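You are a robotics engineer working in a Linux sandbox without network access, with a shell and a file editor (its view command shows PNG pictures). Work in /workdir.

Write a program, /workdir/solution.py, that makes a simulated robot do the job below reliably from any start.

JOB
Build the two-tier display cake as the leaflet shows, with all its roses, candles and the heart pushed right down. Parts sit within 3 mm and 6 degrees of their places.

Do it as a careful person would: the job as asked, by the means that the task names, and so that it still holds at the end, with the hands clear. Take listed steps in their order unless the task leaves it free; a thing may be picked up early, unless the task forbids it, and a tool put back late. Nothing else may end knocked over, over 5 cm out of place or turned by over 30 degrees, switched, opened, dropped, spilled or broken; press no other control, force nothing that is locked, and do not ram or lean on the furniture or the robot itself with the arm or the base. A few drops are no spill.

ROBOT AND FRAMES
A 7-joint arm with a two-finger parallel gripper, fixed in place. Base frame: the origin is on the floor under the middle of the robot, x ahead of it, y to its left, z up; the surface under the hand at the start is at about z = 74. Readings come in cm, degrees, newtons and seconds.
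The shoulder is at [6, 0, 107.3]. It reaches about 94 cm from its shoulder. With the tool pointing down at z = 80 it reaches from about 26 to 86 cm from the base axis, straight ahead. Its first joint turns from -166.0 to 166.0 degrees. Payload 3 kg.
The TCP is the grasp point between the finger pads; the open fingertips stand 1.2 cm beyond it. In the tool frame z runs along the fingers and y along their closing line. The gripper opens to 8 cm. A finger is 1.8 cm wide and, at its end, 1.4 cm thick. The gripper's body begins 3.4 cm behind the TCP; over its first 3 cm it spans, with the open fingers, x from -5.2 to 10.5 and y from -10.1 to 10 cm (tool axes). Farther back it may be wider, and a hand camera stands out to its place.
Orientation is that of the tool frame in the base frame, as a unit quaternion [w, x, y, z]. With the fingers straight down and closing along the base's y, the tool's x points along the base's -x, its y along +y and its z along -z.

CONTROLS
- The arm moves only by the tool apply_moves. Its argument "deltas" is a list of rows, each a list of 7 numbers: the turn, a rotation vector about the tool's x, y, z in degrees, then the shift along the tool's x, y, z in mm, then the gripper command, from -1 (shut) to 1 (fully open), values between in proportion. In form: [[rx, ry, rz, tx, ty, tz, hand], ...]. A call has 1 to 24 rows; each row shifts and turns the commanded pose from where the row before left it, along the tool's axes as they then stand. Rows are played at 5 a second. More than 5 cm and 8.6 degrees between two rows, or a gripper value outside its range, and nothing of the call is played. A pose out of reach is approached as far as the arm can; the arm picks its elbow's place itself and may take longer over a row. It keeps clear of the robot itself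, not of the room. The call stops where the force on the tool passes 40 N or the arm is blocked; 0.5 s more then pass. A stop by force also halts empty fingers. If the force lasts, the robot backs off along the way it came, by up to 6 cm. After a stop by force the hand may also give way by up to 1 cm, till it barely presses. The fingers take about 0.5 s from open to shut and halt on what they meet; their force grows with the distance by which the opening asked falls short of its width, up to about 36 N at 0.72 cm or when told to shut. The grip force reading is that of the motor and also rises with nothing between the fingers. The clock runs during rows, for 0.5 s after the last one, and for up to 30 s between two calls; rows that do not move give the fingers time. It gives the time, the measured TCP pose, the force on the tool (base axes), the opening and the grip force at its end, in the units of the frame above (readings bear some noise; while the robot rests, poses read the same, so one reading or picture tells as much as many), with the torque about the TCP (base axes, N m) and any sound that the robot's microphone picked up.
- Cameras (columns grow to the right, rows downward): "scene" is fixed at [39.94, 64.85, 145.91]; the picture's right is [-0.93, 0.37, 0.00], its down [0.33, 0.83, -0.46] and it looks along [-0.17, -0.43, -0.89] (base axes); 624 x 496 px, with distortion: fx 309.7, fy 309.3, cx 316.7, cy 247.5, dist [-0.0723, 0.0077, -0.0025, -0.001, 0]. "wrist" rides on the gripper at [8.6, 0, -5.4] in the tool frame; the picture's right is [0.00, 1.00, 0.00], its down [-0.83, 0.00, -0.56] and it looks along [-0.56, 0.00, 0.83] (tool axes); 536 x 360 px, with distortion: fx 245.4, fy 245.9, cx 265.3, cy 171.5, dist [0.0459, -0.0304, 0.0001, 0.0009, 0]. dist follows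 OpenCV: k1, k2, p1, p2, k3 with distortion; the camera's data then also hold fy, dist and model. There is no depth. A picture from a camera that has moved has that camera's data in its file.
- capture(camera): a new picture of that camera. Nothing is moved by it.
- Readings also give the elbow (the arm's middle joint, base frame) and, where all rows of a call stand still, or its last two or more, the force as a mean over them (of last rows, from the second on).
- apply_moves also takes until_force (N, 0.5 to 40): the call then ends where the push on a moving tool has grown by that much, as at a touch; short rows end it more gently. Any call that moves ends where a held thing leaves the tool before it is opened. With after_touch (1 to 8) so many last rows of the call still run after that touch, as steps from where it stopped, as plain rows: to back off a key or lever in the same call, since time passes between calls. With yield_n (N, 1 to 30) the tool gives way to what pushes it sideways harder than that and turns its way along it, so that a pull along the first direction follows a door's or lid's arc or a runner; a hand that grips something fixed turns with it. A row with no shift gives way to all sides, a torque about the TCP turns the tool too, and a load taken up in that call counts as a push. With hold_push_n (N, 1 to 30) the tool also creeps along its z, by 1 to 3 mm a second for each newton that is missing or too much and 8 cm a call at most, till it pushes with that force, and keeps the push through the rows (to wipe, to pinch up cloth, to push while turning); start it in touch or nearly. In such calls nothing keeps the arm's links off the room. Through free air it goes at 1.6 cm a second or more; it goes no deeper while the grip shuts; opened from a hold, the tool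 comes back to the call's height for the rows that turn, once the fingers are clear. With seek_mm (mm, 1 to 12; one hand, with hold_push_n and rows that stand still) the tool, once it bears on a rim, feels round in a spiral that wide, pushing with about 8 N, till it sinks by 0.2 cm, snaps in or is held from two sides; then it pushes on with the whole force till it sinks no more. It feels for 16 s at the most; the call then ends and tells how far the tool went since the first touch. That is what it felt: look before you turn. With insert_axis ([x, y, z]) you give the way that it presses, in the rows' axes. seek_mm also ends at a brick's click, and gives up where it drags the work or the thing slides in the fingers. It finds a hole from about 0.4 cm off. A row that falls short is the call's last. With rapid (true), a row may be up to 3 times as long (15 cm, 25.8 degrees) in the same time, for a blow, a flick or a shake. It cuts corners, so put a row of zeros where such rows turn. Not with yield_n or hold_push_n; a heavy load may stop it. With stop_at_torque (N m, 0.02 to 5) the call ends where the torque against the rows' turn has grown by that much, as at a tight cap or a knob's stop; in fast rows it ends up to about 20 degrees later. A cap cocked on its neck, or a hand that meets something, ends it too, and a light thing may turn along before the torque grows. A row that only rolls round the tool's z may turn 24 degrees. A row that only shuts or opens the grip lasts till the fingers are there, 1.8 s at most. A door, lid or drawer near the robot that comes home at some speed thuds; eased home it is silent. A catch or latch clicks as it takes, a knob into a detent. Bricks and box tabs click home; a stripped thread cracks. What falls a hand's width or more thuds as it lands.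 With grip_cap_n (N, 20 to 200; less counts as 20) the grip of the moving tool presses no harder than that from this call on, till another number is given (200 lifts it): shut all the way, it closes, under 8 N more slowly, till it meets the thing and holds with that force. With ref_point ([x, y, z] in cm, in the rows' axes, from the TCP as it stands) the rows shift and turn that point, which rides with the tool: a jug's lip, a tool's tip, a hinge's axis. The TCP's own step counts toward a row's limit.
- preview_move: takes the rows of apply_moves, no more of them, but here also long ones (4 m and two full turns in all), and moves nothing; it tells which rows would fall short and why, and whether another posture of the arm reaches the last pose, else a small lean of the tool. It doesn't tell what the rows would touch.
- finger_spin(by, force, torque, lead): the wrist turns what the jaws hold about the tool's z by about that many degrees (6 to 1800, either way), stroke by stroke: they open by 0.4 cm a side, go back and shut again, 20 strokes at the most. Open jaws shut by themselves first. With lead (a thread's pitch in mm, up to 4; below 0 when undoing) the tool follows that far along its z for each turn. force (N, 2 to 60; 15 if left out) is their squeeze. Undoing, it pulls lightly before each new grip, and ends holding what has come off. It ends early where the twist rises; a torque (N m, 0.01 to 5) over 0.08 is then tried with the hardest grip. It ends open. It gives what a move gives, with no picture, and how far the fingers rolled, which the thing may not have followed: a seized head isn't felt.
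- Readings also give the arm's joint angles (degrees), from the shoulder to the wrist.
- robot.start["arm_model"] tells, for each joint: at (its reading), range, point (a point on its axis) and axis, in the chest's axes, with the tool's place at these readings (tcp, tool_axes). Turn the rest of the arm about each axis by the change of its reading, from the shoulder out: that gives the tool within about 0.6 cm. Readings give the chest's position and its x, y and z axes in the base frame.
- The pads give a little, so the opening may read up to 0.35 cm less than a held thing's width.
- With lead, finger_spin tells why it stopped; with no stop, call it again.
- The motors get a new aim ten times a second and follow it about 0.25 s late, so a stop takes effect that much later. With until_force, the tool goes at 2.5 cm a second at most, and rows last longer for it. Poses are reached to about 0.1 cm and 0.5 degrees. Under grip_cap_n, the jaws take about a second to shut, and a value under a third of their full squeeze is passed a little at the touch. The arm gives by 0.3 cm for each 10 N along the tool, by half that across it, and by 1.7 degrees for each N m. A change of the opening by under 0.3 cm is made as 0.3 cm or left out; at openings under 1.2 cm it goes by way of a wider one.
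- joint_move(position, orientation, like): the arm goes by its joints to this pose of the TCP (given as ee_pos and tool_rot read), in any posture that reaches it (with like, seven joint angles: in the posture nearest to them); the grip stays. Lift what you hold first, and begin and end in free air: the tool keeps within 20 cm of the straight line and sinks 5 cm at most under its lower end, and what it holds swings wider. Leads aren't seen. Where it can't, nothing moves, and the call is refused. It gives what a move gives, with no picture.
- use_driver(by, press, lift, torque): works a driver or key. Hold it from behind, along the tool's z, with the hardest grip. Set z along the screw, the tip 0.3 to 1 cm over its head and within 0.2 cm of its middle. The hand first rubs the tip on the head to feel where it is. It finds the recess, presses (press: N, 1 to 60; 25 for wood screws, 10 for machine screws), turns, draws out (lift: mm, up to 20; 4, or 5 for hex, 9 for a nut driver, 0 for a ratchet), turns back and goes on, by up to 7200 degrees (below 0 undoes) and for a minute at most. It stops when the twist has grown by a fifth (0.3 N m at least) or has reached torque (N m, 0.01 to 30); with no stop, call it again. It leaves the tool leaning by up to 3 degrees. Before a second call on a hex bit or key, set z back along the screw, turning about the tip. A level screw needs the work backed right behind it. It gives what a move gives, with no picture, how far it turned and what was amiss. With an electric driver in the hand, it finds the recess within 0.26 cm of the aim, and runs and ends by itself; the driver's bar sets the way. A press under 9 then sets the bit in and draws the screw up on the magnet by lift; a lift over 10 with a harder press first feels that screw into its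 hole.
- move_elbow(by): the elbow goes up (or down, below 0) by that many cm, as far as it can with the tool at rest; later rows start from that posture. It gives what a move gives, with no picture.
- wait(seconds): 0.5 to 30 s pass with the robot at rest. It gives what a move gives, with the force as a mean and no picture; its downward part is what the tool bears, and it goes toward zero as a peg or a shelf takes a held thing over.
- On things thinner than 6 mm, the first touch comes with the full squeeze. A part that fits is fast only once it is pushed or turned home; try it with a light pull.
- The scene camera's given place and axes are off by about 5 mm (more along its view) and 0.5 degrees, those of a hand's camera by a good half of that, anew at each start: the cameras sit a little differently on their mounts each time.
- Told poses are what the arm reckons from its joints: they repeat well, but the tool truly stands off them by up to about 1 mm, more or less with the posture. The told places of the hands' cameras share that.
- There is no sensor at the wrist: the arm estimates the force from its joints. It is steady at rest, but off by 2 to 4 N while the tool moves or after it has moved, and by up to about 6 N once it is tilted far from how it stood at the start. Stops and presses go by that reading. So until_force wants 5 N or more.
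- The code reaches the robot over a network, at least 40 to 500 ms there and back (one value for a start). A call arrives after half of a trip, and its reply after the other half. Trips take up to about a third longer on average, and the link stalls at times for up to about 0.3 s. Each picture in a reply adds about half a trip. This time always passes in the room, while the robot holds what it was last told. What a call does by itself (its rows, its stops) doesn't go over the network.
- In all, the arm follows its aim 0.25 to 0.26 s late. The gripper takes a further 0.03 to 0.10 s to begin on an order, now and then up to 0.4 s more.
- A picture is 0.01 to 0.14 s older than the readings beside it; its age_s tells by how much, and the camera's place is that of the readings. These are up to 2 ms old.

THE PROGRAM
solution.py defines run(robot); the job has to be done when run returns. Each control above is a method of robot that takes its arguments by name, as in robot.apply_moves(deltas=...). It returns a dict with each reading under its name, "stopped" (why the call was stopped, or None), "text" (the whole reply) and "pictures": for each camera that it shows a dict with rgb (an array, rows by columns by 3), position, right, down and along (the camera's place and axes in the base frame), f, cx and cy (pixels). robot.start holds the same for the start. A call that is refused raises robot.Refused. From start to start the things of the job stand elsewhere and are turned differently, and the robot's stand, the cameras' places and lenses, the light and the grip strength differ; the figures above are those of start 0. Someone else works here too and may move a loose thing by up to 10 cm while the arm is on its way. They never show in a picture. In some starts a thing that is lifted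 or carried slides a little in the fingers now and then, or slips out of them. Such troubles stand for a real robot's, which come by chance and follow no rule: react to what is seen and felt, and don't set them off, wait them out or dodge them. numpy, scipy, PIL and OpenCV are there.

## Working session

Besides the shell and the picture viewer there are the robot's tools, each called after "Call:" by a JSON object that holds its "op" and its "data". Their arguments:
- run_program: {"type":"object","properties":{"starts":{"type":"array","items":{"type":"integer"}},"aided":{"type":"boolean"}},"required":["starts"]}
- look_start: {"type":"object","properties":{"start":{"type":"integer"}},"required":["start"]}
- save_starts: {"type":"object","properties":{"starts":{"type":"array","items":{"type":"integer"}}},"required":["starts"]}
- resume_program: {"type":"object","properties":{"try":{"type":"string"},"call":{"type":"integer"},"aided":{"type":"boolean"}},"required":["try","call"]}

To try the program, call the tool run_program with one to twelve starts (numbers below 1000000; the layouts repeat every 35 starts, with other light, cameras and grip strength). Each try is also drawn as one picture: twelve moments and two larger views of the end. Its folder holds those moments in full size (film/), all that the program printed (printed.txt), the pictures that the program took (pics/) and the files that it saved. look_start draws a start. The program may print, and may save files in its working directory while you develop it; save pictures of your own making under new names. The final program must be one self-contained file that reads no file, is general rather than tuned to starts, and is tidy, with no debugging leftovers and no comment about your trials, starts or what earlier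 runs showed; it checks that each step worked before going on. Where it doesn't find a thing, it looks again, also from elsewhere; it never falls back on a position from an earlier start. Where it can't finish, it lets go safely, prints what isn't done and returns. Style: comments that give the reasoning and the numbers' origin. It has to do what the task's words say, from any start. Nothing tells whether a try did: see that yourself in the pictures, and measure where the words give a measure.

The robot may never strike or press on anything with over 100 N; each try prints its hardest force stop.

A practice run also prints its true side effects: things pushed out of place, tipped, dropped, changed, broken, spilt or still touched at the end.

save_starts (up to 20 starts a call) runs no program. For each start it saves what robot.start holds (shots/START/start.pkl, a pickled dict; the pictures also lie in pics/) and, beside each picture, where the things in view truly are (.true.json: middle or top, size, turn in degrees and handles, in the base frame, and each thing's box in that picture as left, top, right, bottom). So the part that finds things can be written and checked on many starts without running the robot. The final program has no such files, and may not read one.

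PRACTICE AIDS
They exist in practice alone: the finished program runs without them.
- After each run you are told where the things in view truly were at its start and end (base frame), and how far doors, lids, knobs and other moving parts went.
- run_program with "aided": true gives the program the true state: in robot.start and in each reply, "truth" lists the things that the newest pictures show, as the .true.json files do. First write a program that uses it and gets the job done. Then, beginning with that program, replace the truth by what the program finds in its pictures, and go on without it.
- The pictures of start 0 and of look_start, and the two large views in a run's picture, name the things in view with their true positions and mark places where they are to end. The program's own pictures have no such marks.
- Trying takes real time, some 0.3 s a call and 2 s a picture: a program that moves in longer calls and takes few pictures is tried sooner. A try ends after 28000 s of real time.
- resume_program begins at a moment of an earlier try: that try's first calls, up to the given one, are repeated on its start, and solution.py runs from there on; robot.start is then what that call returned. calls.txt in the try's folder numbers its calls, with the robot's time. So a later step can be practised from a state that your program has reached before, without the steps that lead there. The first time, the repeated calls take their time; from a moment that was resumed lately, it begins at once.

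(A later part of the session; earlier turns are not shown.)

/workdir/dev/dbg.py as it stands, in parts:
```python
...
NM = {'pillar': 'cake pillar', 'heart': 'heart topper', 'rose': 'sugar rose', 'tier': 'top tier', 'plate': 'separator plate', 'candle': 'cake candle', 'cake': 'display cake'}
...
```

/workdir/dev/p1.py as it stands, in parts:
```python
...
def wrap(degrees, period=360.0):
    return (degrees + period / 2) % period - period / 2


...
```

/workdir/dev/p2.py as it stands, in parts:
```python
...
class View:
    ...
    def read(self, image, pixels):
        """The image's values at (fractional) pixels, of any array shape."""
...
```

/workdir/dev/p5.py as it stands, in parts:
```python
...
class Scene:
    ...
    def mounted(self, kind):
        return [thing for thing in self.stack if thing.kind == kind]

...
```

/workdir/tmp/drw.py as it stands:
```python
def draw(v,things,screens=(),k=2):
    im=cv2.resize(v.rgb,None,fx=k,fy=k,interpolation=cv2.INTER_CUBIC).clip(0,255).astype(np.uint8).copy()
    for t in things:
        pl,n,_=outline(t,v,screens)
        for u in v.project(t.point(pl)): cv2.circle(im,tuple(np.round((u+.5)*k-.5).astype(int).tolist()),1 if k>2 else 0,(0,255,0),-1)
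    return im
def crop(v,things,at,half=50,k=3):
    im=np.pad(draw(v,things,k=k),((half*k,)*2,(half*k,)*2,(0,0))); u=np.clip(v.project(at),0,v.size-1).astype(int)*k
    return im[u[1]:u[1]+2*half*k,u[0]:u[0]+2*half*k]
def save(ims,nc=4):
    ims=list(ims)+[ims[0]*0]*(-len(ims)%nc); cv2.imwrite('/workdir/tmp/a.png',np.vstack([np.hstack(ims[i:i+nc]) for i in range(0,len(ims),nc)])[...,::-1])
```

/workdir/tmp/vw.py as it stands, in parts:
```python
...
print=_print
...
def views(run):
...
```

```bash
cd /workdir; cat dev/p6.py; cat dev/dbg.py
```

```text
# --------------------------------------------------------------------------------------
# Finding out what stands where
# --------------------------------------------------------------------------------------

# What is sought on the table, and how many. Big things come first: they hide the small.
KIT = {"tier": 1, "plate": 1, "block": 1, "bar": 1, "riser": 1,
       "pillar": 4, "heart": 1, "rose": 4, "candle": 4}
LEAFLET_ORDER = ("rose", "pillar", "plate", "tier", "heart", "candle")
HOLDERS = ("block", "bar", "riser")


def convincing(fit):
    """Two thirds of the outline on edges and the right colours; nearly all, for white on white."""
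    return fit.support + 1.25 * np.clip(fit.contrast, 0, 0.2) > 0.87


def overlap(thing, others):
    """Whether a thing would take up the same space as another."""
    def within(a, b):
        return gap(np.array([body.mean(0) for body in a.bodies]), b.solids) < -0.1

    return any(within(thing, other) or within(other, thing) for other in others)


def hole_marks(thing, view, turns=range(-16, 17, 2)):
    """The holes that a view shows (own frame) and their pixels: only they show a round thing's turn."""
    view, (height, holes, bores) = view.in_frame_of(thing), HOLES[thing.kind]
    holes, pixels = sight_holes(view, UP * height, 0.0, holes, bores, 0.8, turns)[:2]
    return (spot_points(view, holes + UP * height), pixels) if len(holes) else None


def find_leaflet(views, cake):
    """The leaflet leans back, by about 27 degrees, behind the cake and square to its holes."""
    covered = [view.shadow(cake.bodies, 2) for view in views]
    sheet = Sheet(cake.p, 48, 0.5, cake.R)
    maps, seen = blend(sheet, views, covered, ["white"])
    best = (0.15, None)
    for away in AXES:
        along, across = sheet.x * away[0] + sheet.y * away[1], sheet.x * away[1] - sheet.y * away[0]
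        strip = seen & (np.abs(across) < 18)
        for foot in np.arange(14, 42, 0.5):
            before, behind = (maps["white"][strip & (np.abs(along - foot - by) < 1.6)]
                              for by in (-1.7, 1.7))
            if min(len(before), len(behind)) > 60 and behind.mean() - before.mean() > best[0]:
                R = cake.R @ frame(UP, np.cross(away, UP)) @ turn([1, 0, 0], -27)
                best = (behind.mean() - before.mean(), Thing("leaflet", cake.point(away * foot), R))
    if best[1] is None:
        return None
    return Fit(best[1], views, np.array([4, 0.7, 0.05, 1.5, 0.2, 5]), cake.solids,
               (12, 8, 4, 2, 2), frame(UP, best[1].R[:, 0]), best[1].p).thing


def find_walls(views, cake):
    """Side walls: a long straight line at which the dark table gives way to something light."""
    walls, feet = [], np.arange(24, 86)
    for away in (cake.R[:, 0], -cake.R[:, 0]):
        points = cake.p + feet[:, None, None] * away + np.arange(-35, 36)[:, None] * cake.R[:, 1]
        steps = False
        for view in views:
            pixels = view.project(points)
            light = np.where(view.shows(pixels), view.read(view.rgb.mean(2), pixels), np.nan)
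            steps = steps | (np.minimum(light[4:-3], light[7:]) > 1.25 * light[:-7])
        # 28 cm of it at least: no round or loose thing has so long an edge.
        foot = np.argmax(steps.sum(1))
        if steps[foot].sum() >= 28:
            walls.append(Box(cake.p + away * (feet[foot] + 50), frame(UP, away), (100, 500, 500)))
    return walls


class Eyes:
    """Takes the pictures and keeps the scene up to date with them."""

    def __init__(self, arm, pilot, scene):
        self.arm, self.pilot, self.scene = arm, pilot, scene
        self.mount, self.gains = np.zeros(6), np.ones(3)
        self.vanished = []  # parts as they were last known

    def look(self, past_load=False):
        arm = self.arm
        picture = arm.robot.capture(camera="wrist")["pictures"]["wrist"]
        view = View(picture, self.mount, self.gains)
        view.hide_fingers(arm.p, arm.R, arm.width)
        if past_load and self.scene.held:
            view.hidden |= view.shadow(self.scene.held.moved(arm.p, arm.R).bodies, 5)
        keep(self, picture, view)  #DBG
        return view

    def look_at(self, target, distance, slants=(0, 15, 30), avoid=(), wide=None):
        for extra in (0, 4, 9, 16):
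            pose = self.pilot.viewpoint(target, distance + extra, slants, avoid, wide)
            if pose:
                self.pilot.travel(*pose)
                return self.look(past_load=True)
        raise Setback("no place to look at %s from" % np.round(target))

    def overview(self, places, distance=44):
        """Views from above places that are given across and beyond the cake."""
        views, cake = [], self.scene.cake
        for across, beyond in places:
            try:
                views.append(self.look_at(cake.point([across, beyond, 0]), distance, wide=cake.R[:, 0]))
            except Setback:
                # Some of these places may be out of reach; a stop, though, is for the job.
                self.arm.must(not self.arm.stopped)
        return views

    def set_cake(self, centre, yaw):
        """The cake's frame has its y along the row of holes that leads away from the robot."""
        toward = self.scene.fixtures[0].R[:, 1] if self.scene.fixtures else centre - SHOULDER
        yaw = azimuth(toward) - 90 + wrap(yaw - azimuth(toward), 90)
        self.scene.stack = [Thing("cake", at_height(centre, TABLE), turn(UP, yaw))]

    def find_cake(self, views):
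        spot, score = max(map(spot_cake, views), key=lambda found: found[1])
        for side in (0, 40, -40, 80, -80):
            if score > 5.5:
                break
            target = at_height(SHOULDER + 55 * heading(self.arm.q[0] + side), TABLE)
            spot, score = spot_cake(self.look_at(target, 44))
        if score <= 5.5:
            raise Setback("the cake is not seen")
        self.set_cake(*spot)

    def get_bearings(self):
        """Finds the cake, the leaflet and the walls, and calibrates the hand camera."""
        arm, scene = self.arm, self.scene
        fixed = View(arm.robot.capture(camera="scene")["pictures"]["scene"])
        scene.walls = [Can(fixed.place - 2 * UP, fixed.place + 10 * UP, 6)]
        self.find_cake([fixed, self.look()])
        views = self.overview([(0, -4)])
        self.find_cake(views)
        leaflet = find_leaflet(views, scene.cake)
        scene.fixtures = [leaflet] if leaflet else []
        view = self.look_at(scene.cake.point(UP * CAKE_HEIGHT), 22)
        self.find_cake([view])
        # The cake's bare middle is the grey card: in plain light it reads (200, 188, 166).
        top = scene.cake.point(UP * CAKE_HEIGHT)
        cream = np.median(Sheet(top, 2.5, 0.25).draw(view, view.rgb)[0], (0, 1)) / self.gains
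        gains = np.array([200, 188, 166]) / cream
        self.gains = gains / gains.mean() * np.clip(gains.mean(), 0.85, 1.25)
        # Four views, the hand rolled a quarter turn between them, tell mount from place.
        p, R = top + 9 * UP, frame(-UP, SHOULDER - top)
        R = R @ turn(UP, 100 - best_posture(p, R)[6])
        self.pilot.travel(p, R, best_posture(p, R))
        views = [self.look()]
        for _ in range(3):
            arm.must(arm.glide(p, arm.R @ turn(UP, -90), turn_pace=20))
            views.append(self.look())
        self.mount, centre, yaw, miss = calibrate(views, top, scene.cake.yaw)
        log("cal", self.mount[:3], centre, yaw, miss, "gains", gains, "leaflet", leaflet and (scene.cake.R.T @ (leaflet.p - scene.cake.p), angle_between(leaflet.axis, UP)))  #DBG
        if miss > 0.8:
            self.mount = np.zeros(6)
            raise Setback("the views of the cake don't agree")
        self.set_cake(centre, yaw)

    # ---- the loose things ---------------------------------------------------------------

    def missing(self, kind):
        scene = self.scene
        have = scene.mounted(kind) + scene.lying_about(kind)
        return KIT[kind] - len(have) - bool(scene.held and scene.held.kind == kind)

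    def adopt(self, fits):
        """Adds the best of some fits to the scene, as far as such things are missing."""
        log(" ", fits and fits[0].thing.kind, " ".join("%.2f/%.2f" % (f.support, f.contrast) for f in fits))  #DBG
        for fit in sorted(filter(convincing, fits), key=lambda fit: -fit.merit):
            thing = fit.thing
            if self.missing(thing.kind) > 0 and not overlap(thing, self.scene.things()) \
                    and thing.corners[:, 2].min() > TABLE - 0.5:
                self.scene.loose.append(thing)

    def find(self, kind, views, known):
        """Adds the things of a kind that the views show where they were, or on the table."""
        scene = self.scene
        self.adopt([Fit(thing, views, ON_SURFACE, scene.solids()) for thing in known
                    if thing.kind == kind and self.missing(kind) > 0])
        if self.missing(kind) > 0:
            # The robot's own white base is in the pictures, too.
            guesses = [guess for guess in search(kind, views, scene.things(), scene.cake.p, 64)
                       if np.linalg.norm(guess.p[:2]) > 24]
            self.adopt([Fit(guess, views, ON_SURFACE, scene.solids(), WIDE if kind in HOLDERS else NEAR)
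                        for guess in guesses[:3 * self.missing(kind) + 3]])

    def find_standing(self, views):
        """Adds the roses and candles that stand in the block's holes."""
        scene = self.scene
        for block in scene.lying_about("block"):
            fits = [max((Fit(Thing(kind, site), views, STANDING, scene.solids())
                         for kind in ("rose", "candle")), key=lambda fit: fit.merit)
                    for site in block.point(BLOCK_SITES)]
            log("  sites", " ".join("%s%.2f/%.2f" % (f.thing.kind[0], f.support, f.contrast) for f in fits))  #DBG
            for fit in sorted(filter(convincing, fits), key=lambda fit: -fit.merit):
                if self.missing(fit.thing.kind) > 0:
                    scene.loose.append(fit.thing)

    def survey(self):
        """Looks over the whole table, and again from nearer places while a part is missing."""
        scene, views, known = self.scene, [], self.scene.loose
        for places, distance in (([(0, -4), (-28, -4), (26, -6)], 44),
                                 ([(14, 13), (-14, 13), (-36, 6), (-18, -22), (18, -22)], 34)):
            views += self.overview(places, distance)
            self.track_cake(views)
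            scene.loose = []
            for kind in KIT:
                self.find(kind, views, known)
                if kind == "block":
                    self.find_standing(views)
                if kind == "riser" and self.missing(kind):
                    # It is hidden under the plate.
                    scene.loose += [Thing(kind, at_height(plate.p, TABLE))
                                    for plate in scene.lying_about("plate") if plate.p[2] > TABLE + 1]
            scene.walls[1:] = scene.walls[1:] or find_walls(views, scene.cake)
            log("walls", [(scene.cake.R.T @ (w.centre - 50 * w.axes[:, 0] - scene.cake.p))[:2] for w in scene.walls[1:]])  #DBG
            log("survey missing", {k: self.missing(k) for k in KIT if self.missing(k)}, [(t.kind, *np.round(scene.cake.R.T @ (t.middle - scene.cake.p)).astype(int).tolist()) for t in scene.loose])  #DBG
            if not any(self.missing(kind) for kind in LEAFLET_ORDER):
                break
        self.vanished += [thing for thing in known if not overlap(thing, scene.loose)]

    def hunt(self, kind, place, guesses=()):
        """Looks from three sides for a part near a place: it may lie on or against something."""
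        scene, views = self.scene, []
        tops = sorted(thing.point(UP * HOLES[thing.kind][0])[2] if thing.kind in HOLES else TABLE + 3
                      for thing in scene.things() if thing.kind in ("block", "bar", *HOLES)
                      and np.linalg.norm(level(thing.middle - place)) < 12)
        target = at_height(place, (max(tops, default=TABLE) + TABLE) / 2)
        for slants in ((0, 15, 30), (30, 40, 20), (30, 40, 20)):
            views.append(self.look_at(target, 27, slants, [view.place for view in views]))
        guesses = list(guesses)
        for surface in [TABLE, TABLE + 1.5] + tops:
            guesses += search(kind, views, scene.things(), place, 16, surface, 0.12)[:2]
        if kind == "rose":
            # Its round head tells little of how it lies.
            guesses += [Thing(kind, guess.point(UP * 3.3) - 3.3 * R[:, 2], R) for guess in guesses[::2]
                        for R in [np.eye(3)] + [frame(heading(a) + 0.5 * UP) for a in range(0, 360, 45)]]
        else:
            guesses += [guess.moved(0, turn(np.cross(UP, heading(guess.yaw + 90)), by), guess.middle)
                        for guess in guesses for by in (-30, 30)]
        fits = [Fit(guess, views, ANY_POSE, scene.solids(), (14, 10) + WIDE) for guess in guesses]
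        self.adopt(sorted(fits, key=lambda fit: -fit.merit)[:5])
        log("hunt", kind, place, "missing", self.missing(kind), [(t.middle, err(t)) for t in scene.lying_about(kind)[-1:]])  #DBG

    def find_again(self, part):
        """Finds a part that fell or was laid down: it may have rolled."""
        self.vanished.append(part)
        self.hunt(part.kind, part.middle, [part])
        if self.missing(part.kind):
            self.survey()

    def seek(self, kind):
        """The last resort: close looks where such a part was, on the cake, and all round it."""
        scene = self.scene
        places = [thing.middle for thing in self.vanished[::-1] if thing.kind == kind][:3]
        places += [thing.p for thing in scene.lying_about("block") + [scene.cake]]
        places += [scene.cake.p + 24 * heading(a) for a in range(0, 360, 45)]
        for place in places:
            try:
                self.hunt(kind, place)
            except Setback:
                self.arm.must(not self.arm.stopped)
            if scene.lying_about(kind):
                return
        raise Setback("no %s is to be seen" % kind)

    def refit(self, thing, views, slack, but=None):
        return Fit(thing, views, slack, self.scene.solids((thing, but)), WIDE,
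                   marks=hole_marks(thing, views[0]) if thing.kind == "tier" and thing in self.scene.stack else None)

    def confirm(self, thing, views, by_holes=True):
        """A loose part as near views show it; a setback if it isn't there any more."""
        standing = thing.axis[2] > 0.95 and thing.kind in ("rose", "candle")
        spin = 0.4 if abs(thing.axis[2]) < 0.95 else 0.001
        slack = STANDING if standing else ON_SURFACE * [0.4, 0.4, 1, 1, 1, spin]
        fit = self.refit(thing, views, slack)
        log("  confirm", thing.kind, "%.2f/%.2f/%d" % (fit.support, fit.contrast, fit.count), fit.thing.middle - thing.middle, err(fit.thing))  #DBG
        if not convincing(fit):
            raise Setback("the %s is not where it was" % thing.kind)
        seen = self.by_holes(fit.thing, views[-1]) if by_holes else fit.thing
        return self.scene.replace(thing, seen)

    def by_holes(self, thing, view):
        """The plate's and the tier's turn show only in their holes, which also place them best."""
        if thing.kind not in HOLES:
            return thing
        view, (height, holes, bores) = view.in_frame_of(thing), HOLES[thing.kind]
        holes, pixels, _, yaw = sight_holes(view, UP * height, 0.0, holes, bores, 0.6, range(-45, 45, 2))
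        if len(holes) < (2 if thing.kind == "plate" else 4):
            raise Setback("the %s's holes are not seen" % thing.kind)
        # The plate's rim is a better mark of its middle than its two to four holes.
        anchor = 200 if thing.kind == "plate" else 0
        fit = least_squares(lambda x: [*hole_misses(view, holes, pixels, at_height(x, height), x[2]),
                                       *anchor * x[:2]], [0, 0, yaw])
        log("    holes", len(holes), fit.x, "rms %.2f" % np.sqrt(np.mean(fit.fun ** 2)))  #DBG
        return Thing(thing.kind, thing.point(level(fit.x)), thing.R @ turn(UP, fit.x[2]))

    def inspect(self, part):
        """A loose part as a close look shows it; its neighbours are measured anew, too."""
        scene = self.scene
        top = at_height(part.middle, part.corners[:, 2].max())
        view = self.look_at(top, 19, (25, 35, 15) if part.kind == "candle" else (0, 15, 30))
        if part.kind == "pillar":
            # End for end, a pillar looks much the same from afar: its collars change places.
            turned = part.moved(0, turn(UP, 180), part.point(UP * 4.96))
            fits = [self.refit(guess, [view], ON_SURFACE * 0.4, but=part) for guess in (part, turned)]
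            part = scene.replace(part, max(fits, key=lambda fit: fit.merit).thing)
            log("  ends", ["%.2f" % f.merit for f in fits])  #DBG
        part = self.confirm(part, [view])
        for other in scene.loose:
            if other is not part and other.kind in ("pillar", "heart") \
                    and np.linalg.norm(other.middle - part.middle) < 12:
                fit = self.refit(other, [view], ON_SURFACE * [0.2, 0.2, 1, 1, 1, 0.3])
                if convincing(fit):
                    scene.replace(other, fit.thing)
        return part

    # ---- the cake and what stands on it -------------------------------------------------

    def track_cake(self, views):
        """Follows the cake, by its outline, if someone has moved it. Tells whether so."""
        scene = self.scene
        others = [thing for thing in scene.things() if thing not in scene.stack]
        screens = [solid for thing in scene.things((scene.cake,)) for solid in thing.solids]
        slack = ON_SURFACE * [1, 1, 1, 1, 1, 0.01]
        fit = Fit(scene.cake, views, slack, screens)
        log("  cake %.2f/%.2f/%d" % (fit.support, fit.contrast, fit.count), fit.thing.p - scene.cake.p)  #DBG
        if fit.support < 0.6:
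            guesses = search("cake", views, others, scene.cake.p, 14)[:3]
            fit = max([fit] + [Fit(guess, views, slack) for guess in guesses], key=lambda f: f.merit)
        moved = fit.support > 0.45 and np.linalg.norm(fit.thing.p - scene.cake.p) > 0.7
        if moved:
            scene.move_stack(fit.thing.p - scene.cake.p)
        return moved

    def landmarks(self, view, turns):
        """Pairs of where marks on the top of the stack were thought to be and are seen."""
        scene = self.scene
        for plate in scene.mounted("plate"):
            if not scene.mounted("tier"):
                fit = Fit(plate, [view], np.array([0.5, 0.5, 0.02, 0.2, 0.2, 0.1]))
                log("  plate %.2f/%.2f/%d" % (fit.support, fit.contrast, fit.count))  #DBG
                return [(plate.p, fit.thing.p)] * (fit.support > 0.6)
        base = (scene.mounted("tier") or [scene.cake])[0]
        height, holes, bores = HOLES[base.kind]
        top, pairs = base.point(UP * height), []
        parts = [thing for thing in scene.stack if abs(thing.p[2] + 2.5 - top[2]) < 1]
        free = np.array([all(np.linalg.norm(level(part.p - mouth)) > 1 for part in parts)
                         for mouth in base.point(holes)])
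        if free.any():
            found, pixels = sight_holes(view, top, base.yaw, holes[free], bores[free], 0.8, turns)[:2]
            for hole, pixel in zip(found, pixels):
                mouth = base.point(hole + UP * height)
                depth = spot_points(view, mouth[None])[0, 2]
                pairs.append((mouth, view.on_level(pixel, depth)[0]))
        if len(pairs) < 2 + (base is scene.cake):
            # Most holes are filled by now: the roses' heads serve instead, or the tier's rim.
            for thing in scene.mounted("rose") if base is scene.cake else [base]:
                fit = Fit(thing, [view], STANDING * [1, 1, 1, 0.1, 0.1, 1], scene.solids([thing]))
                pairs += [(thing.p, fit.thing.p)] * (fit.support > 0.6)
        return pairs

    def locate_stack(self):
        """Measures, from straight above, where the top of the stack is now."""
        scene, used, turns = self.scene, [], range(-4, 5, 2)
        for _ in range(4):
            base = (scene.mounted("tier") or scene.mounted("plate") or [scene.cake])[0]
            # From 14 cm the plate's rim stands out beyond the cake's, against the dark table.
            distance = {"cake": 22, "plate": 14, "tier": 17}[base.kind]
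            view = self.look_at(base.point(UP * HOLES[base.kind][0]), distance, avoid=used)
            if base.kind != "plate" and self.track_cake([view]):
                self.turn_stack(view)
                continue
            pairs = self.landmarks(view, turns)
            if pairs:
                thought, seen = (np.array(side)[:, :2] for side in zip(*pairs))
                a, b = thought - thought.mean(0), seen - seen.mean(0)
                # The 3 cm squared keep the turn as it was where there is but one mark.
                by = np.arctan2((a[:, 0] * b[:, 1] - a[:, 1] * b[:, 0]).sum(), (a * b).sum() + 3)
                log("  stack", len(pairs), seen.mean(0) - thought.mean(0), "turn %.2f" % np.degrees(by), "res %.2f" % np.abs(b - a @ about_z(by)[:2, :2].T).max())  #DBG
                if np.abs(b - a @ about_z(by)[:2, :2].T).max() < 0.25:
                    scene.move_stack(seen.mean(0) - thought.mean(0), np.degrees(by),
                                     at_height(thought.mean(0), 0))
                    return
            used.append(view.place)
            self.track_cake(self.overview([(0, -4)]))
        raise Setback("the cake's holes are not found")

    def turn_stack(self, view):
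        """After the cake was moved: the turn that puts its roses on red, else its holes on dark."""
        scene = self.scene
        base = (scene.mounted("tier") or [scene.cake])[0]
        if base is scene.cake and scene.mounted("rose"):
            heads = np.vstack([rose.bodies[0] for rose in scene.mounted("rose")]) - base.p
            by = max(range(-44, 45), key=lambda by: view.read(
                view.classes["red"], view.project(base.p + heads @ turn(UP, by).T)).sum())
        else:
            height, holes, bores = HOLES[base.kind]
            by = lock_holes(view, view.rgb.mean(2), base.point(UP * height), base.yaw, holes, bores,
                            1.0, range(-44, 45, 2))[1] - base.yaw
        scene.move_stack(np.zeros(3), by, base.p)

import pickle, time
np.set_printoptions(precision=2, suppress=True, linewidth=220)
NM = {'pillar': 'cake pillar', 'heart': 'heart topper', 'rose': 'sugar rose', 'tier': 'top tier', 'plate': 'separator plate', 'candle': 'cake candle', 'cake': 'display cake'}
D = dict(truth=[], n=0, calls=0, job=None, clock=0)
def log(*a):
    with open("log.txt", "a") as f: _print("%3d/%3d" % (D["n"] - 1, D["calls"]), *[x for x in a if not (isinstance(x, str) and x == "")], file=f)
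def err(t, R=np.eye(3)):
    c = [u for u in D["truth"] if u["name"] == NM.get(t.kind)]
    if not c: return "-"
    m = t.point(UP * {"rose": 2.1, "pillar": 4.15, "candle": 4.35, "heart": 4.75, "tier": 2.75, "plate": 0.6}.get(t.kind, 0))
    u = min(c, key=lambda u: np.linalg.norm(u["centre"] - m)); s = "e%s t%.0f/%d" % (R.T @ (m - u["centre"]), angle_between(t.axis, UP), u["tilt"])
    if t.kind in ("plate", "tier"): s += " y%.1f" % wrap(t.yaw - u["yaw"], 90)
    elif u["tilt"] > 45: s += " y%.1f" % wrap(azimuth(-t.axis) - 90 - u["yaw"])
    elif t.kind == "heart": s += " y%.1f" % wrap(t.yaw - u["yaw"], 180)
    return s
def keep(eyes, picture, view):
    a, s = eyes.arm, eyes.scene; pack = lambda g: [(t.kind, t.p, t.R) for t in g]
    with open("views.pkl", "ab") as f:
        pickle.dump(dict(pic=dict(picture), p=a.p, R=a.R, q=a.q, w=a.width, mount=eyes.mount, gains=eyes.gains, truth=D["truth"], call=D["calls"], walls=[w.__dict__ for w in s.walls],
                         fixtures=pack(s.fixtures), stack=pack(s.stack), loose=pack(s.loose), held=pack([s.held] if s.held else [])), f)
    D["n"] += 1
class Spy:
    def __init__(s, robot): s.r = robot
    def __getattr__(s, name):
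        f = getattr(s.r, name)
        if name in ("start", "Refused"): return f
        def g(**k):
            D["calls"] += 1; r = f(**k)
            if name == "capture": D["truth"] = r.get("truth", [])
            t = [l for l in r.get("text", "").split("\n") if "sound" in l or "heard" in l or "thud" in l]
            if t or (r.get("stopped") and "until_force" not in k): log("    !", name, r.get("stopped"), t)
            return r
        return g
def debug(job, robot): job.arm.robot = Spy(robot); D["job"] = job
_print = print
def print(*a):
    t = " ".join(map(str, a))
    if t.startswith("Trying"): D.setdefault("sb", []).append(t[14:54]); return
    from collections import Counter
    _print(t, *["| %dx %s" % (n, k) for k, n in Counter(D.pop("sb", [])).items()])
def verdict(robot):
    T = {}
    for cam in ("scene", "wrist"):
        for u in robot.capture(camera=cam).get("truth", []): T[u["name"], tuple(np.round(u["centre"], 1))] = u
    T = list(T.values()); c = [u for u in T if u["name"] == "display cake"]
    if not c: return
    C, R = np.array(c[0]["centre"]), turn(UP, c[0]["yaw"]); out = {}
    seats = dict(rose=ROSE_HOLES + UP * 81.9, pillar=PILLAR_HOLES + UP * 83.9, plate=[UP * 87.8], tier=[UP * 90.35], heart=[UP * 95.5], candle=TIER_HOLES[1:] + UP * 95.0)
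    for k, S in seats.items():
        us = [u for u in T if u["name"] == NM[k]]; e = [min(np.linalg.norm(R.T @ (u["centre"] - level(C)) - s) for s in S) for u in us]
        if us: out[k] = "%s%d %.2f t%d" % (k[:2], len(us), max(e), max(u["tilt"] for u in us)) + (" y%.0f" % wrap(us[0]["yaw"] - c[0]["yaw"], 180 if k == "heart" else 90) if k in ("plate", "tier", "heart") else "")
    _print("VERDICT", " | ".join(out.values()))
_run = run
def run(robot):
    try: _run(robot); verdict(robot)
    except Exception:
        import traceback; t = traceback.format_exc(); log(t); _print("CRASH", [l.strip()[:110] for l in t.split("\n") if "line" in l][-2:], t.split("\n")[-2][:150])
```

```bash
cd /workdir; cat dev/p5.py; sed -n 1,60p dev/p3.py
```

```text
# --------------------------------------------------------------------------------------
# Getting about without touching anything
# --------------------------------------------------------------------------------------

class Scene:
    """What is known of the table. `stack` is the cake with all that has been put on it."""

    def __init__(self):
        self.walls, self.fixtures, self.stack, self.loose = [], [], [], []
        self.held = None  # in the tool's frame

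    @property
    def cake(self):
        return self.stack[0]

    def things(self, but=()):
        return [thing for thing in self.fixtures + self.stack + self.loose if thing not in but]

    def solids(self, but=()):
        return self.walls + [solid for thing in self.things(but) for solid in thing.solids]

    def mounted(self, kind):
        return [thing for thing in self.stack if thing.kind == kind]

    def lying_about(self, kind):
        return [thing for thing in self.loose if thing.kind == kind]

    def replace(self, old, new):
        for group in (self.stack, self.loose):
            group[:] = [new if thing is old else thing for thing in group]
        return new

    def move_stack(self, shift, degrees=0.0, about=np.zeros(3)):
        self.stack = [thing.moved(level(shift), turn(UP, degrees), about) for thing in self.stack]


class Pilot:
    """Plans and makes free moves among the things of the scene."""

    def __init__(self, arm, scene):
        self.arm, self.scene = arm, scene
        self.shunned = []  # stations at which something went wrong

    def room(self, p, R, opening, work=(), laden=True):
        """The hand's clearance from everything, and that of its fingers from their work.

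        The things in `work`, and the table, are known well: the fingers may go close to them.
        """
        fingers, body = finger_points(opening), HAND_BODY @ R.T + p
        if laden and self.scene.held:
            fingers = np.vstack([fingers, self.scene.held.corners])
        fingers = fingers @ R.T + p
        near = [solid for thing in work for solid in thing.solids]
        clear = min(gap(np.vstack([fingers, body]), self.scene.solids(work)), gap(body, near),
                    body[:, 2].min() - TABLE)
        # The solids of a loose plate or tier are too plain to show where the fingers go in.
        near = [solid for thing in work for solid in thing.solids
                if thing.kind not in ("plate", "tier") or thing in self.scene.stack]
        return clear, min(fingers[:, 2].min() - TABLE, gap(fingers, near, 99))

    def in_the_open(self, p, R, margin=2.5):
        """Clear of what is known, and 7 cm up: above a low thing that was moved or not seen."""
        clear, height = self.room(p, R, self.arm.width)
        return clear >= margin and height >= 7

    def slide(self, posture, poses):
        """The postures along a straight move, or None where the arm can't follow it."""
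        track, solids = [], self.scene.solids()
        for p, R in poses:
            posture = follow(posture, p, R)
            if posture is None or arm_gap(posture, solids) < 0.5:
                return None
            track.append(posture)
        return track

    def exits(self, p, R, posture):
        """Places in the open that a straight move joins to a pose, as (length, posture)."""
        inward = unit(level(SHOULDER - p))
        first = min(self.room(p, R, self.arm.width))
        if self.in_the_open(p, R):
            yield 0.0, posture
        for way in (UP, -R[:, 2], unit(UP + 0.6 * inward), unit(0.4 * UP + inward),
                    unit(UP - 0.6 * inward)):
            q = posture
            for length in (1.5, 3, 5, 7.5, 10, 13, 16, 20, 24, 29, 34):
                there = p + way * length
                track = self.slide(q, [(there, R)])
                if not track or min(self.room(there, R, self.arm.width)) < min(first - 0.05, 1):
                    break
                q = track[0]
                if self.in_the_open(there, R):
                    yield length + (0 if way is UP else 2), q

    def swing_is_free(self, start, end):
        solids = self.scene.solids()
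        count = int(np.abs(end - start).max() / 3) + 2
        for t in sorted(np.linspace(0, 1, count), key=lambda t: abs(t - 0.5)):
            q = start + (end - start) * t
            # The real path may differ a little from the planned one, most in its middle.
            margin = 2.4 + 0.5 * min(1, 6 * min(t, 1 - t))
            if not self.in_the_open(*forward(q), margin) or arm_gap(q, solids) < 1.5:
                return False
        return True

    def line_is_free(self, p, R, posture):
        arm = self.arm
        vector = turn_vector(arm.R.T @ R)
        count = int(max(np.linalg.norm(p - arm.p) / 1.5, angle_of(arm.R.T @ R) / 6)) + 1
        poses = [(arm.p + (p - arm.p) * t, arm.R @ turn_by(vector * t))
                 for t in np.linspace(0, 1, count + 1)]
        rooms = [min(self.room(*pose, arm.width)) for pose in poses]
        if min(rooms) < min(rooms[0] - 0.05, rooms[-1] - 0.05, 2.0):
            return False
        if np.linalg.norm(level(p - arm.p)) > 12 and not self.in_the_open(*poses[count // 2]):
            return False
        track = self.slide(arm.q, poses)
        return (track is not None and np.abs(track[-1] - posture).max() < 30
                and max(strain(q) for q in track) < max(strain(arm.q), strain(posture)) + 2)

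    def route(self, p, R, posture):
        """The postures between which to swing, on the way from here to a pose."""
        arm = self.arm
        outs, ins = list(self.exits(arm.p, arm.R, arm.q)), list(self.exits(p, R, posture))
        pairs = sorted((a + b, i, j) for i, (a, _) in enumerate(outs)
                       for j, (b, _) in enumerate(ins))
        for _, i, j in pairs[:150:2] + pairs[150::9]:
            if self.swing_is_free(outs[i][1], ins[j][1]):
                return [outs[i][1], ins[j][1]]
        # Else by way of a folded posture, high and near the base.
        for _, out in outs[::-3]:
            for _, into in ins[::-3]:
                folded = np.array([(out[0] + into[0]) / 2, -15, 0, 115, 0, 90,
                                   (out[6] + into[6]) / 2])
                if self.swing_is_free(out, folded) and self.swing_is_free(folded, into):
                    return [out, folded, into]
        raise Setback("there is no free way to %s" % np.round(p))

    def swing(self, goal, depth=0):
        """joint_move, in halves where it would stray far or is refused."""
        start = self.arm.q
        ends = forward(start)[0], forward(goal)[0]
        middle = forward((start + goal) / 2)[0]
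        if np.linalg.norm(middle - np.mean(ends, 0)) < 9 or depth > 2:
            try:
                return self.arm.must(self.arm.swing_to(goal))
            except self.arm.robot.Refused:
                if depth > 2:
                    raise Setback("the arm can't swing there")
        self.swing((start + goal) / 2, depth + 1)
        self.swing(goal, depth + 1)

    def travel(self, p, R, posture):
        """Takes the hand to a pose by a free way."""
        arm = self.arm
        if angle_of(arm.R.T @ R) > 60 or not self.line_is_free(p, R, posture):
            way = self.route(p, R, posture)
            out = forward(way[0])[0]
            if np.linalg.norm(out - arm.p) > 0.5:
                arm.must(arm.glide(out))
            for goal in way[1:]:
                self.swing(goal)
        if np.linalg.norm(p - arm.p) > 0.3 or angle_of(arm.R.T @ R) > 1.5:
            arm.must(arm.glide(p, R))

    def viewpoint(self, target, distance, slants, avoid, wide):
        """An easy pose from which the camera sees `target` in the middle of its picture.

        `avoid` lists camera places that were used already: a new view should differ.
        `wide` is a direction that the picture's long side should follow, or None.
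        """
        choices, solids = [], self.scene.solids()
        for slant in slants:
            for side in range(0, 360, 45) if slant else [0]:
                out = UP * np.cos(np.radians(slant)) + heading(side) * np.sin(np.radians(slant))
                eye = target + out * distance
                if any(angle_between(out, used - target) < 20 for used in avoid):
                    continue
                hidden = 6 * (gap(np.linspace(target + 5.5 * out, eye, 20), solids) < 0.5)
                for roll in range(0, 360, 20):
                    # Aimed 7 degrees off, since the fingers fill the picture's lower edge.
                    R = frame(-out, heading(roll)) @ turn([1, 0, 0], -7) @ CAMERA_AXES.T
                    p = eye - R @ CAMERA_PLACE
                    q = best_posture(p, R)
                    if q is not None:
                        cost = (strain(q) + np.abs(q - self.arm.q).max() / 60 + hidden
                                + abs(slant - slants[0]) / 6)
                        if wide is not None:
                            cost += 8 * (1 - abs(R[:, 1] @ wide))
                        choices.append((cost, p, R, q))
        for _, p, R, q in sorted(choices, key=lambda c: c[0]):
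            if min(self.room(p, R, self.arm.width)) > 2.5 and arm_gap(q, solids) > 2:
                return p, R, q
        return None

    def choose(self, candidates, opening, work, rise):
        """The best of some working poses, each given as (cost, p, R), or None.

        The hand must be able to come straight down to it from `rise` above, keeping 3 mm from
        all things but the fingers' own work, which they need only miss.
        """
        best = None
        for prior, p, R in sorted(candidates, key=lambda c: c[0]):
            if best and prior >= best.cost:
                break
            prior += 3 * sum(np.linalg.norm(p - other.p) < 1.5 and angle_of(R.T @ other.R) < 15
                             for other in self.shunned)
            q = best_posture(p, R)
            if q is None or (best and prior + strain(q) / 2 >= best.cost):
                continue
            poses = [(p + UP * h, R) for h in np.linspace(0, rise, int(rise / 1.5) + 2)]
            least = 3.0
            for pose in poses:
                clear, close = self.room(*pose, opening, work, laden=False)
                least = min(least, clear if close > 0.08 else 0)
                if least < 0.3:
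                    break
            track = self.slide(q, poses) if least >= 0.3 else None
            if track:
                cost = prior + max(strain(q), strain(track[-1])) / 2 + 3 * max(0, 1.2 - least) ** 2
                if (not best or cost < best.cost) and any(self.exits(*poses[-1], track[-1])):
                    best = Station(cost, p, R, opening, rise, track[-1])
        return best


# A working pose, the fingers' opening, and the posture of the arm `rise` cm above the pose.
Station = namedtuple("Station", "cost p R opening rise posture")


# --------------------------------------------------------------------------------------
# The kit (cm), measured on close pictures of the parts
# --------------------------------------------------------------------------------------

CAKE_HEIGHT, TIER_HEIGHT, PLATE_FLOOR, PILLAR_SHOULDER = 8.2, 5.5, 0.4, 7.48
CAKE_TOP = TABLE + CAKE_HEIGHT
DIAGONALS = np.array([heading(45 + 90 * i) for i in range(4)])
AXES = np.array([heading(90 * i) for i in range(4)])
PILLAR_HOLES, ROSE_HOLES = 6.21 * DIAGONALS, 7.81 * AXES
CAKE_HOLES = np.vstack([PILLAR_HOLES, ROSE_HOLES])
CAKE_BORES = np.array([0.55] * 4 + [0.25] * 4)
TIER_HOLES, TIER_BORES = np.vstack([np.zeros(3), 3.39 * DIAGONALS]), np.full(5, 0.26)
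HOLES = {"cake": (CAKE_HEIGHT, CAKE_HOLES, CAKE_BORES),
         "plate": (PLATE_FLOOR, PILLAR_HOLES, CAKE_BORES[:4]),
         "tier": (TIER_HEIGHT, TIER_HOLES, TIER_BORES)}
# Spikes stand 0.6 above the table in the nine holes of the wooden block.
BLOCK_SITES = np.array([[x, y, 0.6] for x in (-5.2, 0, 5.2) for y in (-5.2, 0, 5.2)])


def spot_cake(view):
    """A first idea of the cake: a pale disc with four big and four small holes."""
    sheet = Sheet(np.array([50.0, 5.0, CAKE_TOP]), 80, 0.2)
    light, seen = sheet.draw(view, view.rgb.mean(2))
    around = cv2.morphologyEx(light, cv2.MORPH_CLOSE, disc_kernel(5))
    dark = cv2.GaussianBlur((1 - light / (around + 1)) * seen, (0, 0), 1.0).astype(np.float32)
    # A hole is a dark dot with an even, pale surround.
    ring = disc_kernel(9) - np.pad(disc_kernel(6), 3)
    even = cv2.erode(light, ring) / (cv2.dilate(light, ring) + 1)
    pale = around > 0.55 * np.percentile(light[seen], 99)
    dots = np.array([sheet.point(*cell) for cell in peaks(dark * (even > 0.6) * pale, 5, 0.2, 60)])
    near = cv2.dilate(dark, disc_kernel(2)) * (even > 0.6)
    best, best_score = None, 0.0
    for a in dots:
        for b in dots:
            # Neighbouring pillar holes are 8.56 apart; the scene camera's errors allow 6 %.
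            if abs(np.linalg.norm(b - a) - 8.56) < 0.5:
                centre = (a + b) / 2 + np.cross(UP, b - a) / 2
                holes = centre + CAKE_HOLES @ frame(UP, b - a).T * np.linalg.norm(b - a) / 8.56
                cells = np.round((holes - sheet.centre) / sheet.step).astype(int) + sheet.count
                cells = np.clip(cells, 0, 2 * sheet.count)
                score = np.minimum(near[cells[:, 1], cells[:, 0]] / (0.6 * CAKE_BORES), 1).sum()
                if score > best_score:
                    best, best_score = (centre, wrap(azimuth(b - a), 90)), score
    return best, best_score


def dark_spot(view, light, mouth, bore, reach=0.45):
    """The pixel in the middle of a hole's dark bore near `mouth`, or None."""
    sheet = Sheet(mouth, bore + reach + 0.35, 0.04)
    patch, seen = sheet.draw(view, light)
    radius = np.hypot(sheet.x, sheet.y)
    if not seen[radius < bore + 0.3].all():
        return None
    ratio = patch / np.percentile(patch[seen], 65)
    smooth = cv2.GaussianBlur(ratio, (0, 0), 0.4 * bore / sheet.step)
    darkest = np.unravel_index(np.argmin(np.where(radius < reach, smooth, 9)), ratio.shape)
    if smooth[darkest] > 0.68:
        return None
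```

```bash
cd /workdir; sed -n 1,135p dev/p2.py; grep -n "class Fit" -A22 dev/p4.py; cat tmp/acc.py
```

```text
# --------------------------------------------------------------------------------------
# The arm
# --------------------------------------------------------------------------------------

class Setback(Exception):
    """A step did not go as planned; the job looks again and tries anew."""


class Arm:
    """The robot's controls in base-frame terms, with the newest readings."""

    def __init__(self, robot):
        self.robot = robot
        self.opening = 8.0
        self.note(robot.start)

    def note(self, reply):
        self.reply = reply
        self.p = np.array(reply["ee_pos"], float)
        w, x, y, z = reply["tool_rot"]
        self.R = Rotation.from_quat([x, y, z, w]).as_matrix()
        self.q = np.array(reply["joint angles"], float)
        self.width = float(reply["gripper_width"])
        self.force = np.array(reply.get("mean force") or reply["wrist_force"], float)
        self.stopped = reply.get("stopped")

    def play(self, rows, **options):
        """Plays rows of (turn, shift); tells whether they all ran."""
        hand = self.opening / 4 - 1
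        rows = [[float(v) for v in row] + [float(hand)] for row in rows]
        for first in range(0, len(rows), 24):
            self.note(self.robot.apply_moves(deltas=rows[first:first + 24], **options))
            if self.stopped:
                return False
        return True

    def must(self, arrived):
        if not arrived:
            raise Setback("the arm was stopped: %s" % self.stopped)

    def glide(self, p, R=None, pace=3.0, turn_pace=6.0, ease=True, pivot=None, **options):
        """A straight move at `pace` cm and `turn_pace` degrees a row at most.

        With `pivot` (tool frame) it is that point which goes straight, not the TCP.
        """
        R = self.R if R is None else R
        pivot = np.zeros(3) if pivot is None else pivot
        start, end = self.p + self.R @ pivot, p + R @ pivot
        vector = turn_vector(self.R.T @ R)
        count = max(np.linalg.norm(p - self.p) / pace,
                    np.degrees(np.linalg.norm(vector)) / turn_pace, 1)
        ease = ease and count > 1
        # Each call ends at rest, so a long move is eased call by call.
        calls = int(np.ceil(count * (1.5 if ease else 1) / 24))
        t = np.linspace(0, 1, int(np.ceil(count * (1.5 if ease else 1) / calls)) + 1)
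        t = t * t * (3 - 2 * t) if ease else t
        origin = self.R
        for call in range(calls):
            shares = (call + t) / calls
            axes = [origin @ turn_by(vector * s) for s in shares]
            places = [start + (end - start) * s - A @ pivot for s, A in zip(shares, axes)]
            rows = [[*np.degrees(vector * (shares[i + 1] - shares[i])),
                     *(10 * axes[i].T @ (places[i + 1] - places[i]))] for i in range(len(t) - 1)]
            if not self.play(rows, **options):
                return False
        return True

    def shift(self, by, **options):
        return self.glide(self.p + by, **options)

    def settle(self, p, R):
        """Takes out what a move left over (poses are reached to about 0.1 cm, 0.5 degrees)."""
        for _ in range(2):
            if np.linalg.norm(p - self.p) < 0.03 and angle_of(self.R.T @ R) < 0.3:
                break
            self.glide(p, R, pace=0.5, turn_pace=2)
        return np.linalg.norm(p - self.p) < 0.25

    def feel(self, by, force=5.0, pace=0.1):
        """Moves slowly until something pushes back; tells whether it did.

        The force reading errs by up to 4 N on the move, so a touch counts only if it repeats.
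        """
        goal, R, last = self.p + by, self.R, None
        for _ in range(5):
            if self.glide(goal, R, pace=pace, ease=False, until_force=force):
                return False
            if force > 8 or (last is not None and np.linalg.norm(self.p - last) < 0.12):
                break
            last = self.p
        return True

    def swing_to(self, posture):
        p, R = forward(posture)
        x, y, z, w = Rotation.from_matrix(R).as_quat()
        self.note(self.robot.joint_move(position=[float(v) for v in p],
                                        orientation=[float(v) for v in (w, x, y, z)],
                                        like=[float(v) for v in posture]))
        return not self.stopped

    def set_opening(self, opening):
        self.opening = float(np.clip(opening, 0, 8))
        self.play([[0] * 6] * 2)

    def squeeze(self, newtons=200):
        self.opening = 0.0
        self.play([[0] * 6] * 3, grip_cap_n=newtons)


# --------------------------------------------------------------------------------------
# Pictures
# --------------------------------------------------------------------------------------

def ramp(values, zero, one):
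    return np.clip((values - zero) / (one - zero), 0, 1)


def colour_classes(rgb):
    """How much each pixel looks like each colour of the kit, from 0 to 1.

    The bounds lie halfway between the colours' log ratios, red/green and green/blue: wood
    (0.3, 0.35), gold (0.3, 1.1), orange (0.9, 1.5), pink (0.35, -0.05), red (1.3, -0.4).
    """
    red, green, blue = np.moveaxis(np.log(cv2.GaussianBlur(rgb, (0, 0), 0.6) + 4), -1, 0)
    warm, yellow = red - green, green - blue
    golden = yellow - 1.3 * warm
    classes = {
        # Graded, since the table's sheen comes near to a shaded white.
        "white": (ramp(green, np.log(55), np.log(200)) * ramp(np.abs(warm), 0.24, 0.14)
                  * ramp(yellow, 0.4, 0.25)),
        "wood": (ramp(warm, 0.12, 0.22) * ramp(warm, 0.7, 0.55) * ramp(yellow, 0.08, 0.2)
                 * ramp(golden, 0.45, 0.25)),
        "gold": ramp(golden, 0.15, 0.4) * ramp(warm, 0.7, 0.55) * ramp(warm, -0.2, -0.05),
186:class Fit:
187-    """A thing moved so that its outline lies on the edges that some views show.
188-
189-    `slack` tells how far off it may have been: cm along and degrees about `axes`, round
190-    `pivot`. `screens` are solids that may hide it; `marks` are points on it (own frame) with
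191-    their pixels in the first view. Of the result, `support` is the share of the outline that
192-    lies on edges, `contrast` how well the colours agree, `count` how many points were seen.
193-    """
194-
195-    def __init__(self, thing, views, slack, screens=(), spans=NEAR, axes=np.eye(3),
196-                 pivot=None, marks=None):
197-        self.start, self.views, self.screens, self.axes = thing, views, screens, axes
198-        self.marks = marks
199-        self.pivot = thing.middle if pivot is None else pivot
200-        self.slack = np.concatenate([slack[:3], np.radians(slack[3:])])
201-        self.change = np.zeros(6)
202-        for span in spans:
203-            self.improve(span)
204-        self.thing = self.posed(self.change)
205-        misses, strengths, contrasts, _ = self.measure(2)
206-        self.count = len(misses)
207-        self.support = float(np.sum((np.abs(misses) < 1.2) & (strengths > 10)) / max(self.count, 20))
208-        self.contrast = float(contrasts.sum() / max(self.count, 20))
exec(open('/workdir/tmp/vw.py').read().split("if __name__")[0])
def tr(v,k):
    t=[u for u in v.r['truth'] if u['name']==NM[k]]; return t and (np.array(t[0]['centre'][:2]),t[0]['yaw'])
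for run in sys.argv[1:]:
    V=views(run); C=None
    for k in ('plate','tier'):
        i=max(i for i,v in enumerate(V) if v.held and v.held[0].kind==k)
        for v in V[:i+1]: C=tr(v,'cake') or C
        v,w=V[i],V[i+1]; cm=v.sc.cake.p[:2]-C[0]; seat=w.sc.mounted(k)[0]; h=w.r['p']; 
        hm=v.held[0].middle[:2]-tr(v,k)[0]; fin=tr(w,k); C2=tr(w,'cake') or C
        print(run[-7:],k,'cake model',cm,'held model',hm,'y%.1f'%wrap(v.held[0].yaw-tr(v,k)[1],90),'| final-cake',fin[0]-C2[0],'y%.1f'%wrap(fin[1]-C2[1],90),'cake moved',C2[0]-C[0],'tool y',v.r['R'][:2,1], 'out',unit(v.r['p']-v.held[0].middle)[:2])
```

```bash
cd /workdir; cat > tmp/acc2.py <<'E'
exec(open('/workdir/tmp/vw.py').read().split("if __name__")[0])
def tr(v,k):
    t=[u for u in v.r['truth'] if u['name']==NM[k]]; return t and (np.array(t[0]['centre'][:2]),t[0]['yaw'])
for run in sys.argv[1:]:
    V=views(run); S={}; last=None; print(run)
    for i,v in enumerate(V):
        for k in ('cake','plate','tier'): S[k]=tr(v,k) or S.get(k)
        if not v.sc.stack: continue
        ks=['cake']+[k for k in ('plate','tier') if v.sc.mounted(k)]
        if 'C0' not in S: S['C0']=S['cake']
        row=[*(S['cake'][0]-S['C0'][0]),S['cake'][1]-S['C0'][1]]
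        for k in ks[1:]: row+=[*(S[k][0]-S['cake'][0]),wrap(S[k][1]-S['cake'][1],90)]
        row=np.array(row)
        if last is None or len(row)!=len(last) or (np.abs(row-last)*np.array([1,1,.1]*3)[:len(row)]).max()>0.045:
            print(' ',i,v.sc.stack[-1].kind,len(v.sc.stack),np.round(row,2)); last=row
E
OMP_NUM_THREADS=1 python3 tmp/acc2.py 034_start14 034_start9 034_start2 034_start8 034_start11
```

```text
034_start14
  1 cake 1 [0. 0. 0.]
  14 rose 2 [-0.1  0.   1. ]
  20 rose 3 [-0.1  0.   0. ]
  61 plate 10 [-0.1  0.   0.   0.1 -0.1  0. ]
  67 tier 11 [-0.1  0.   0.   0.1 -0.1  0.   0.2 -0.1  0. ]
  72 heart 12 [-0.1  0.   0.   0.1 -0.1  0.   0.1 -0.2  0. ]
  78 candle 13 [-0.1  0.   0.   0.1 -0.1  0.   0.2 -0.2  0. ]
  83 candle 14 [-0.1  0.   0.   0.2 -0.1  0.   0.3 -0.2 -2. ]
  88 candle 15 [-0.1  0.   0.   0.2 -0.1  0.   0.3 -0.2 -1. ]
  93 candle 16 [-0.1  0.   0.   0.2 -0.1  0.   0.4 -0.1 -2. ]
034_start9
  1 cake 1 [0. 0. 0.]
  66 plate 10 [0.  0.  0.  0.1 0.  0. ]
  72 tier 11 [0.  0.  0.  0.  0.  0.  0.  0.1 0. ]
  82 heart 12 [0. 0. 0. 0. 0. 0. 0. 0. 0.]
  105 candle 16 [0.  0.  0.  0.1 0.  0.  0.1 0.  0. ]
034_start2
  1 cake 1 [0. 0. 0.]
  14 rose 2 [0.  0.1 1. ]
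  56 plate 10 [ 0.   0.1  1.   0.1 -0.1 -1. ]
  62 tier 11 [ 0.   0.1  1.   0.1 -0.1 -1.   0.2  0.  -1. ]
  67 heart 12 [ 0.   0.1  1.   0.1 -0.1 -1.   0.1  0.  -1. ]
  75 candle 13 [ 0.   0.1  1.   0.1 -0.1 -1.   0.1  0.   0. ]
  80 candle 14 [ 0.   0.1  1.   0.1 -0.1 -1.   0.2  0.  -1. ]
034_start8
  1 cake 1 [0. 0. 0.]
  70 plate 10 [0.  0.  0.  0.  0.1 0. ]
  76 tier 11 [0.  0.  0.  0.  0.1 0.  0.  0.1 0. ]
  91 candle 14 [ 0.   0.   0.   0.   0.1  0.   0.1  0.1 -1. ]
  101 candle 16 [ 0.   0.   0.   0.   0.1  0.   0.2  0.1 -1. ]
034_start11
  1 cake 1 [0. 0. 0.]
  55 plate 10 [0.  0.  0.  0.1 0.  0. ]
  61 tier 11 [ 0.   0.   0.   0.1  0.   0.   0.2 -0.1  0. ]
  71 candle 13 [ 0.   0.   0.   0.1  0.   0.   0.2 -0.2  0. ]
  76 candle 14 [ 0.   0.   0.   0.1  0.   0.   0.2 -0.1 -2. ]
  82 candle 14 [ 0.   0.   0.   0.1  0.   0.   0.3 -0.1 -2. ]
  84 candle 15 [ 0.   0.   0.   0.2  0.   0.   0.2 -0.1 -3. ]
```

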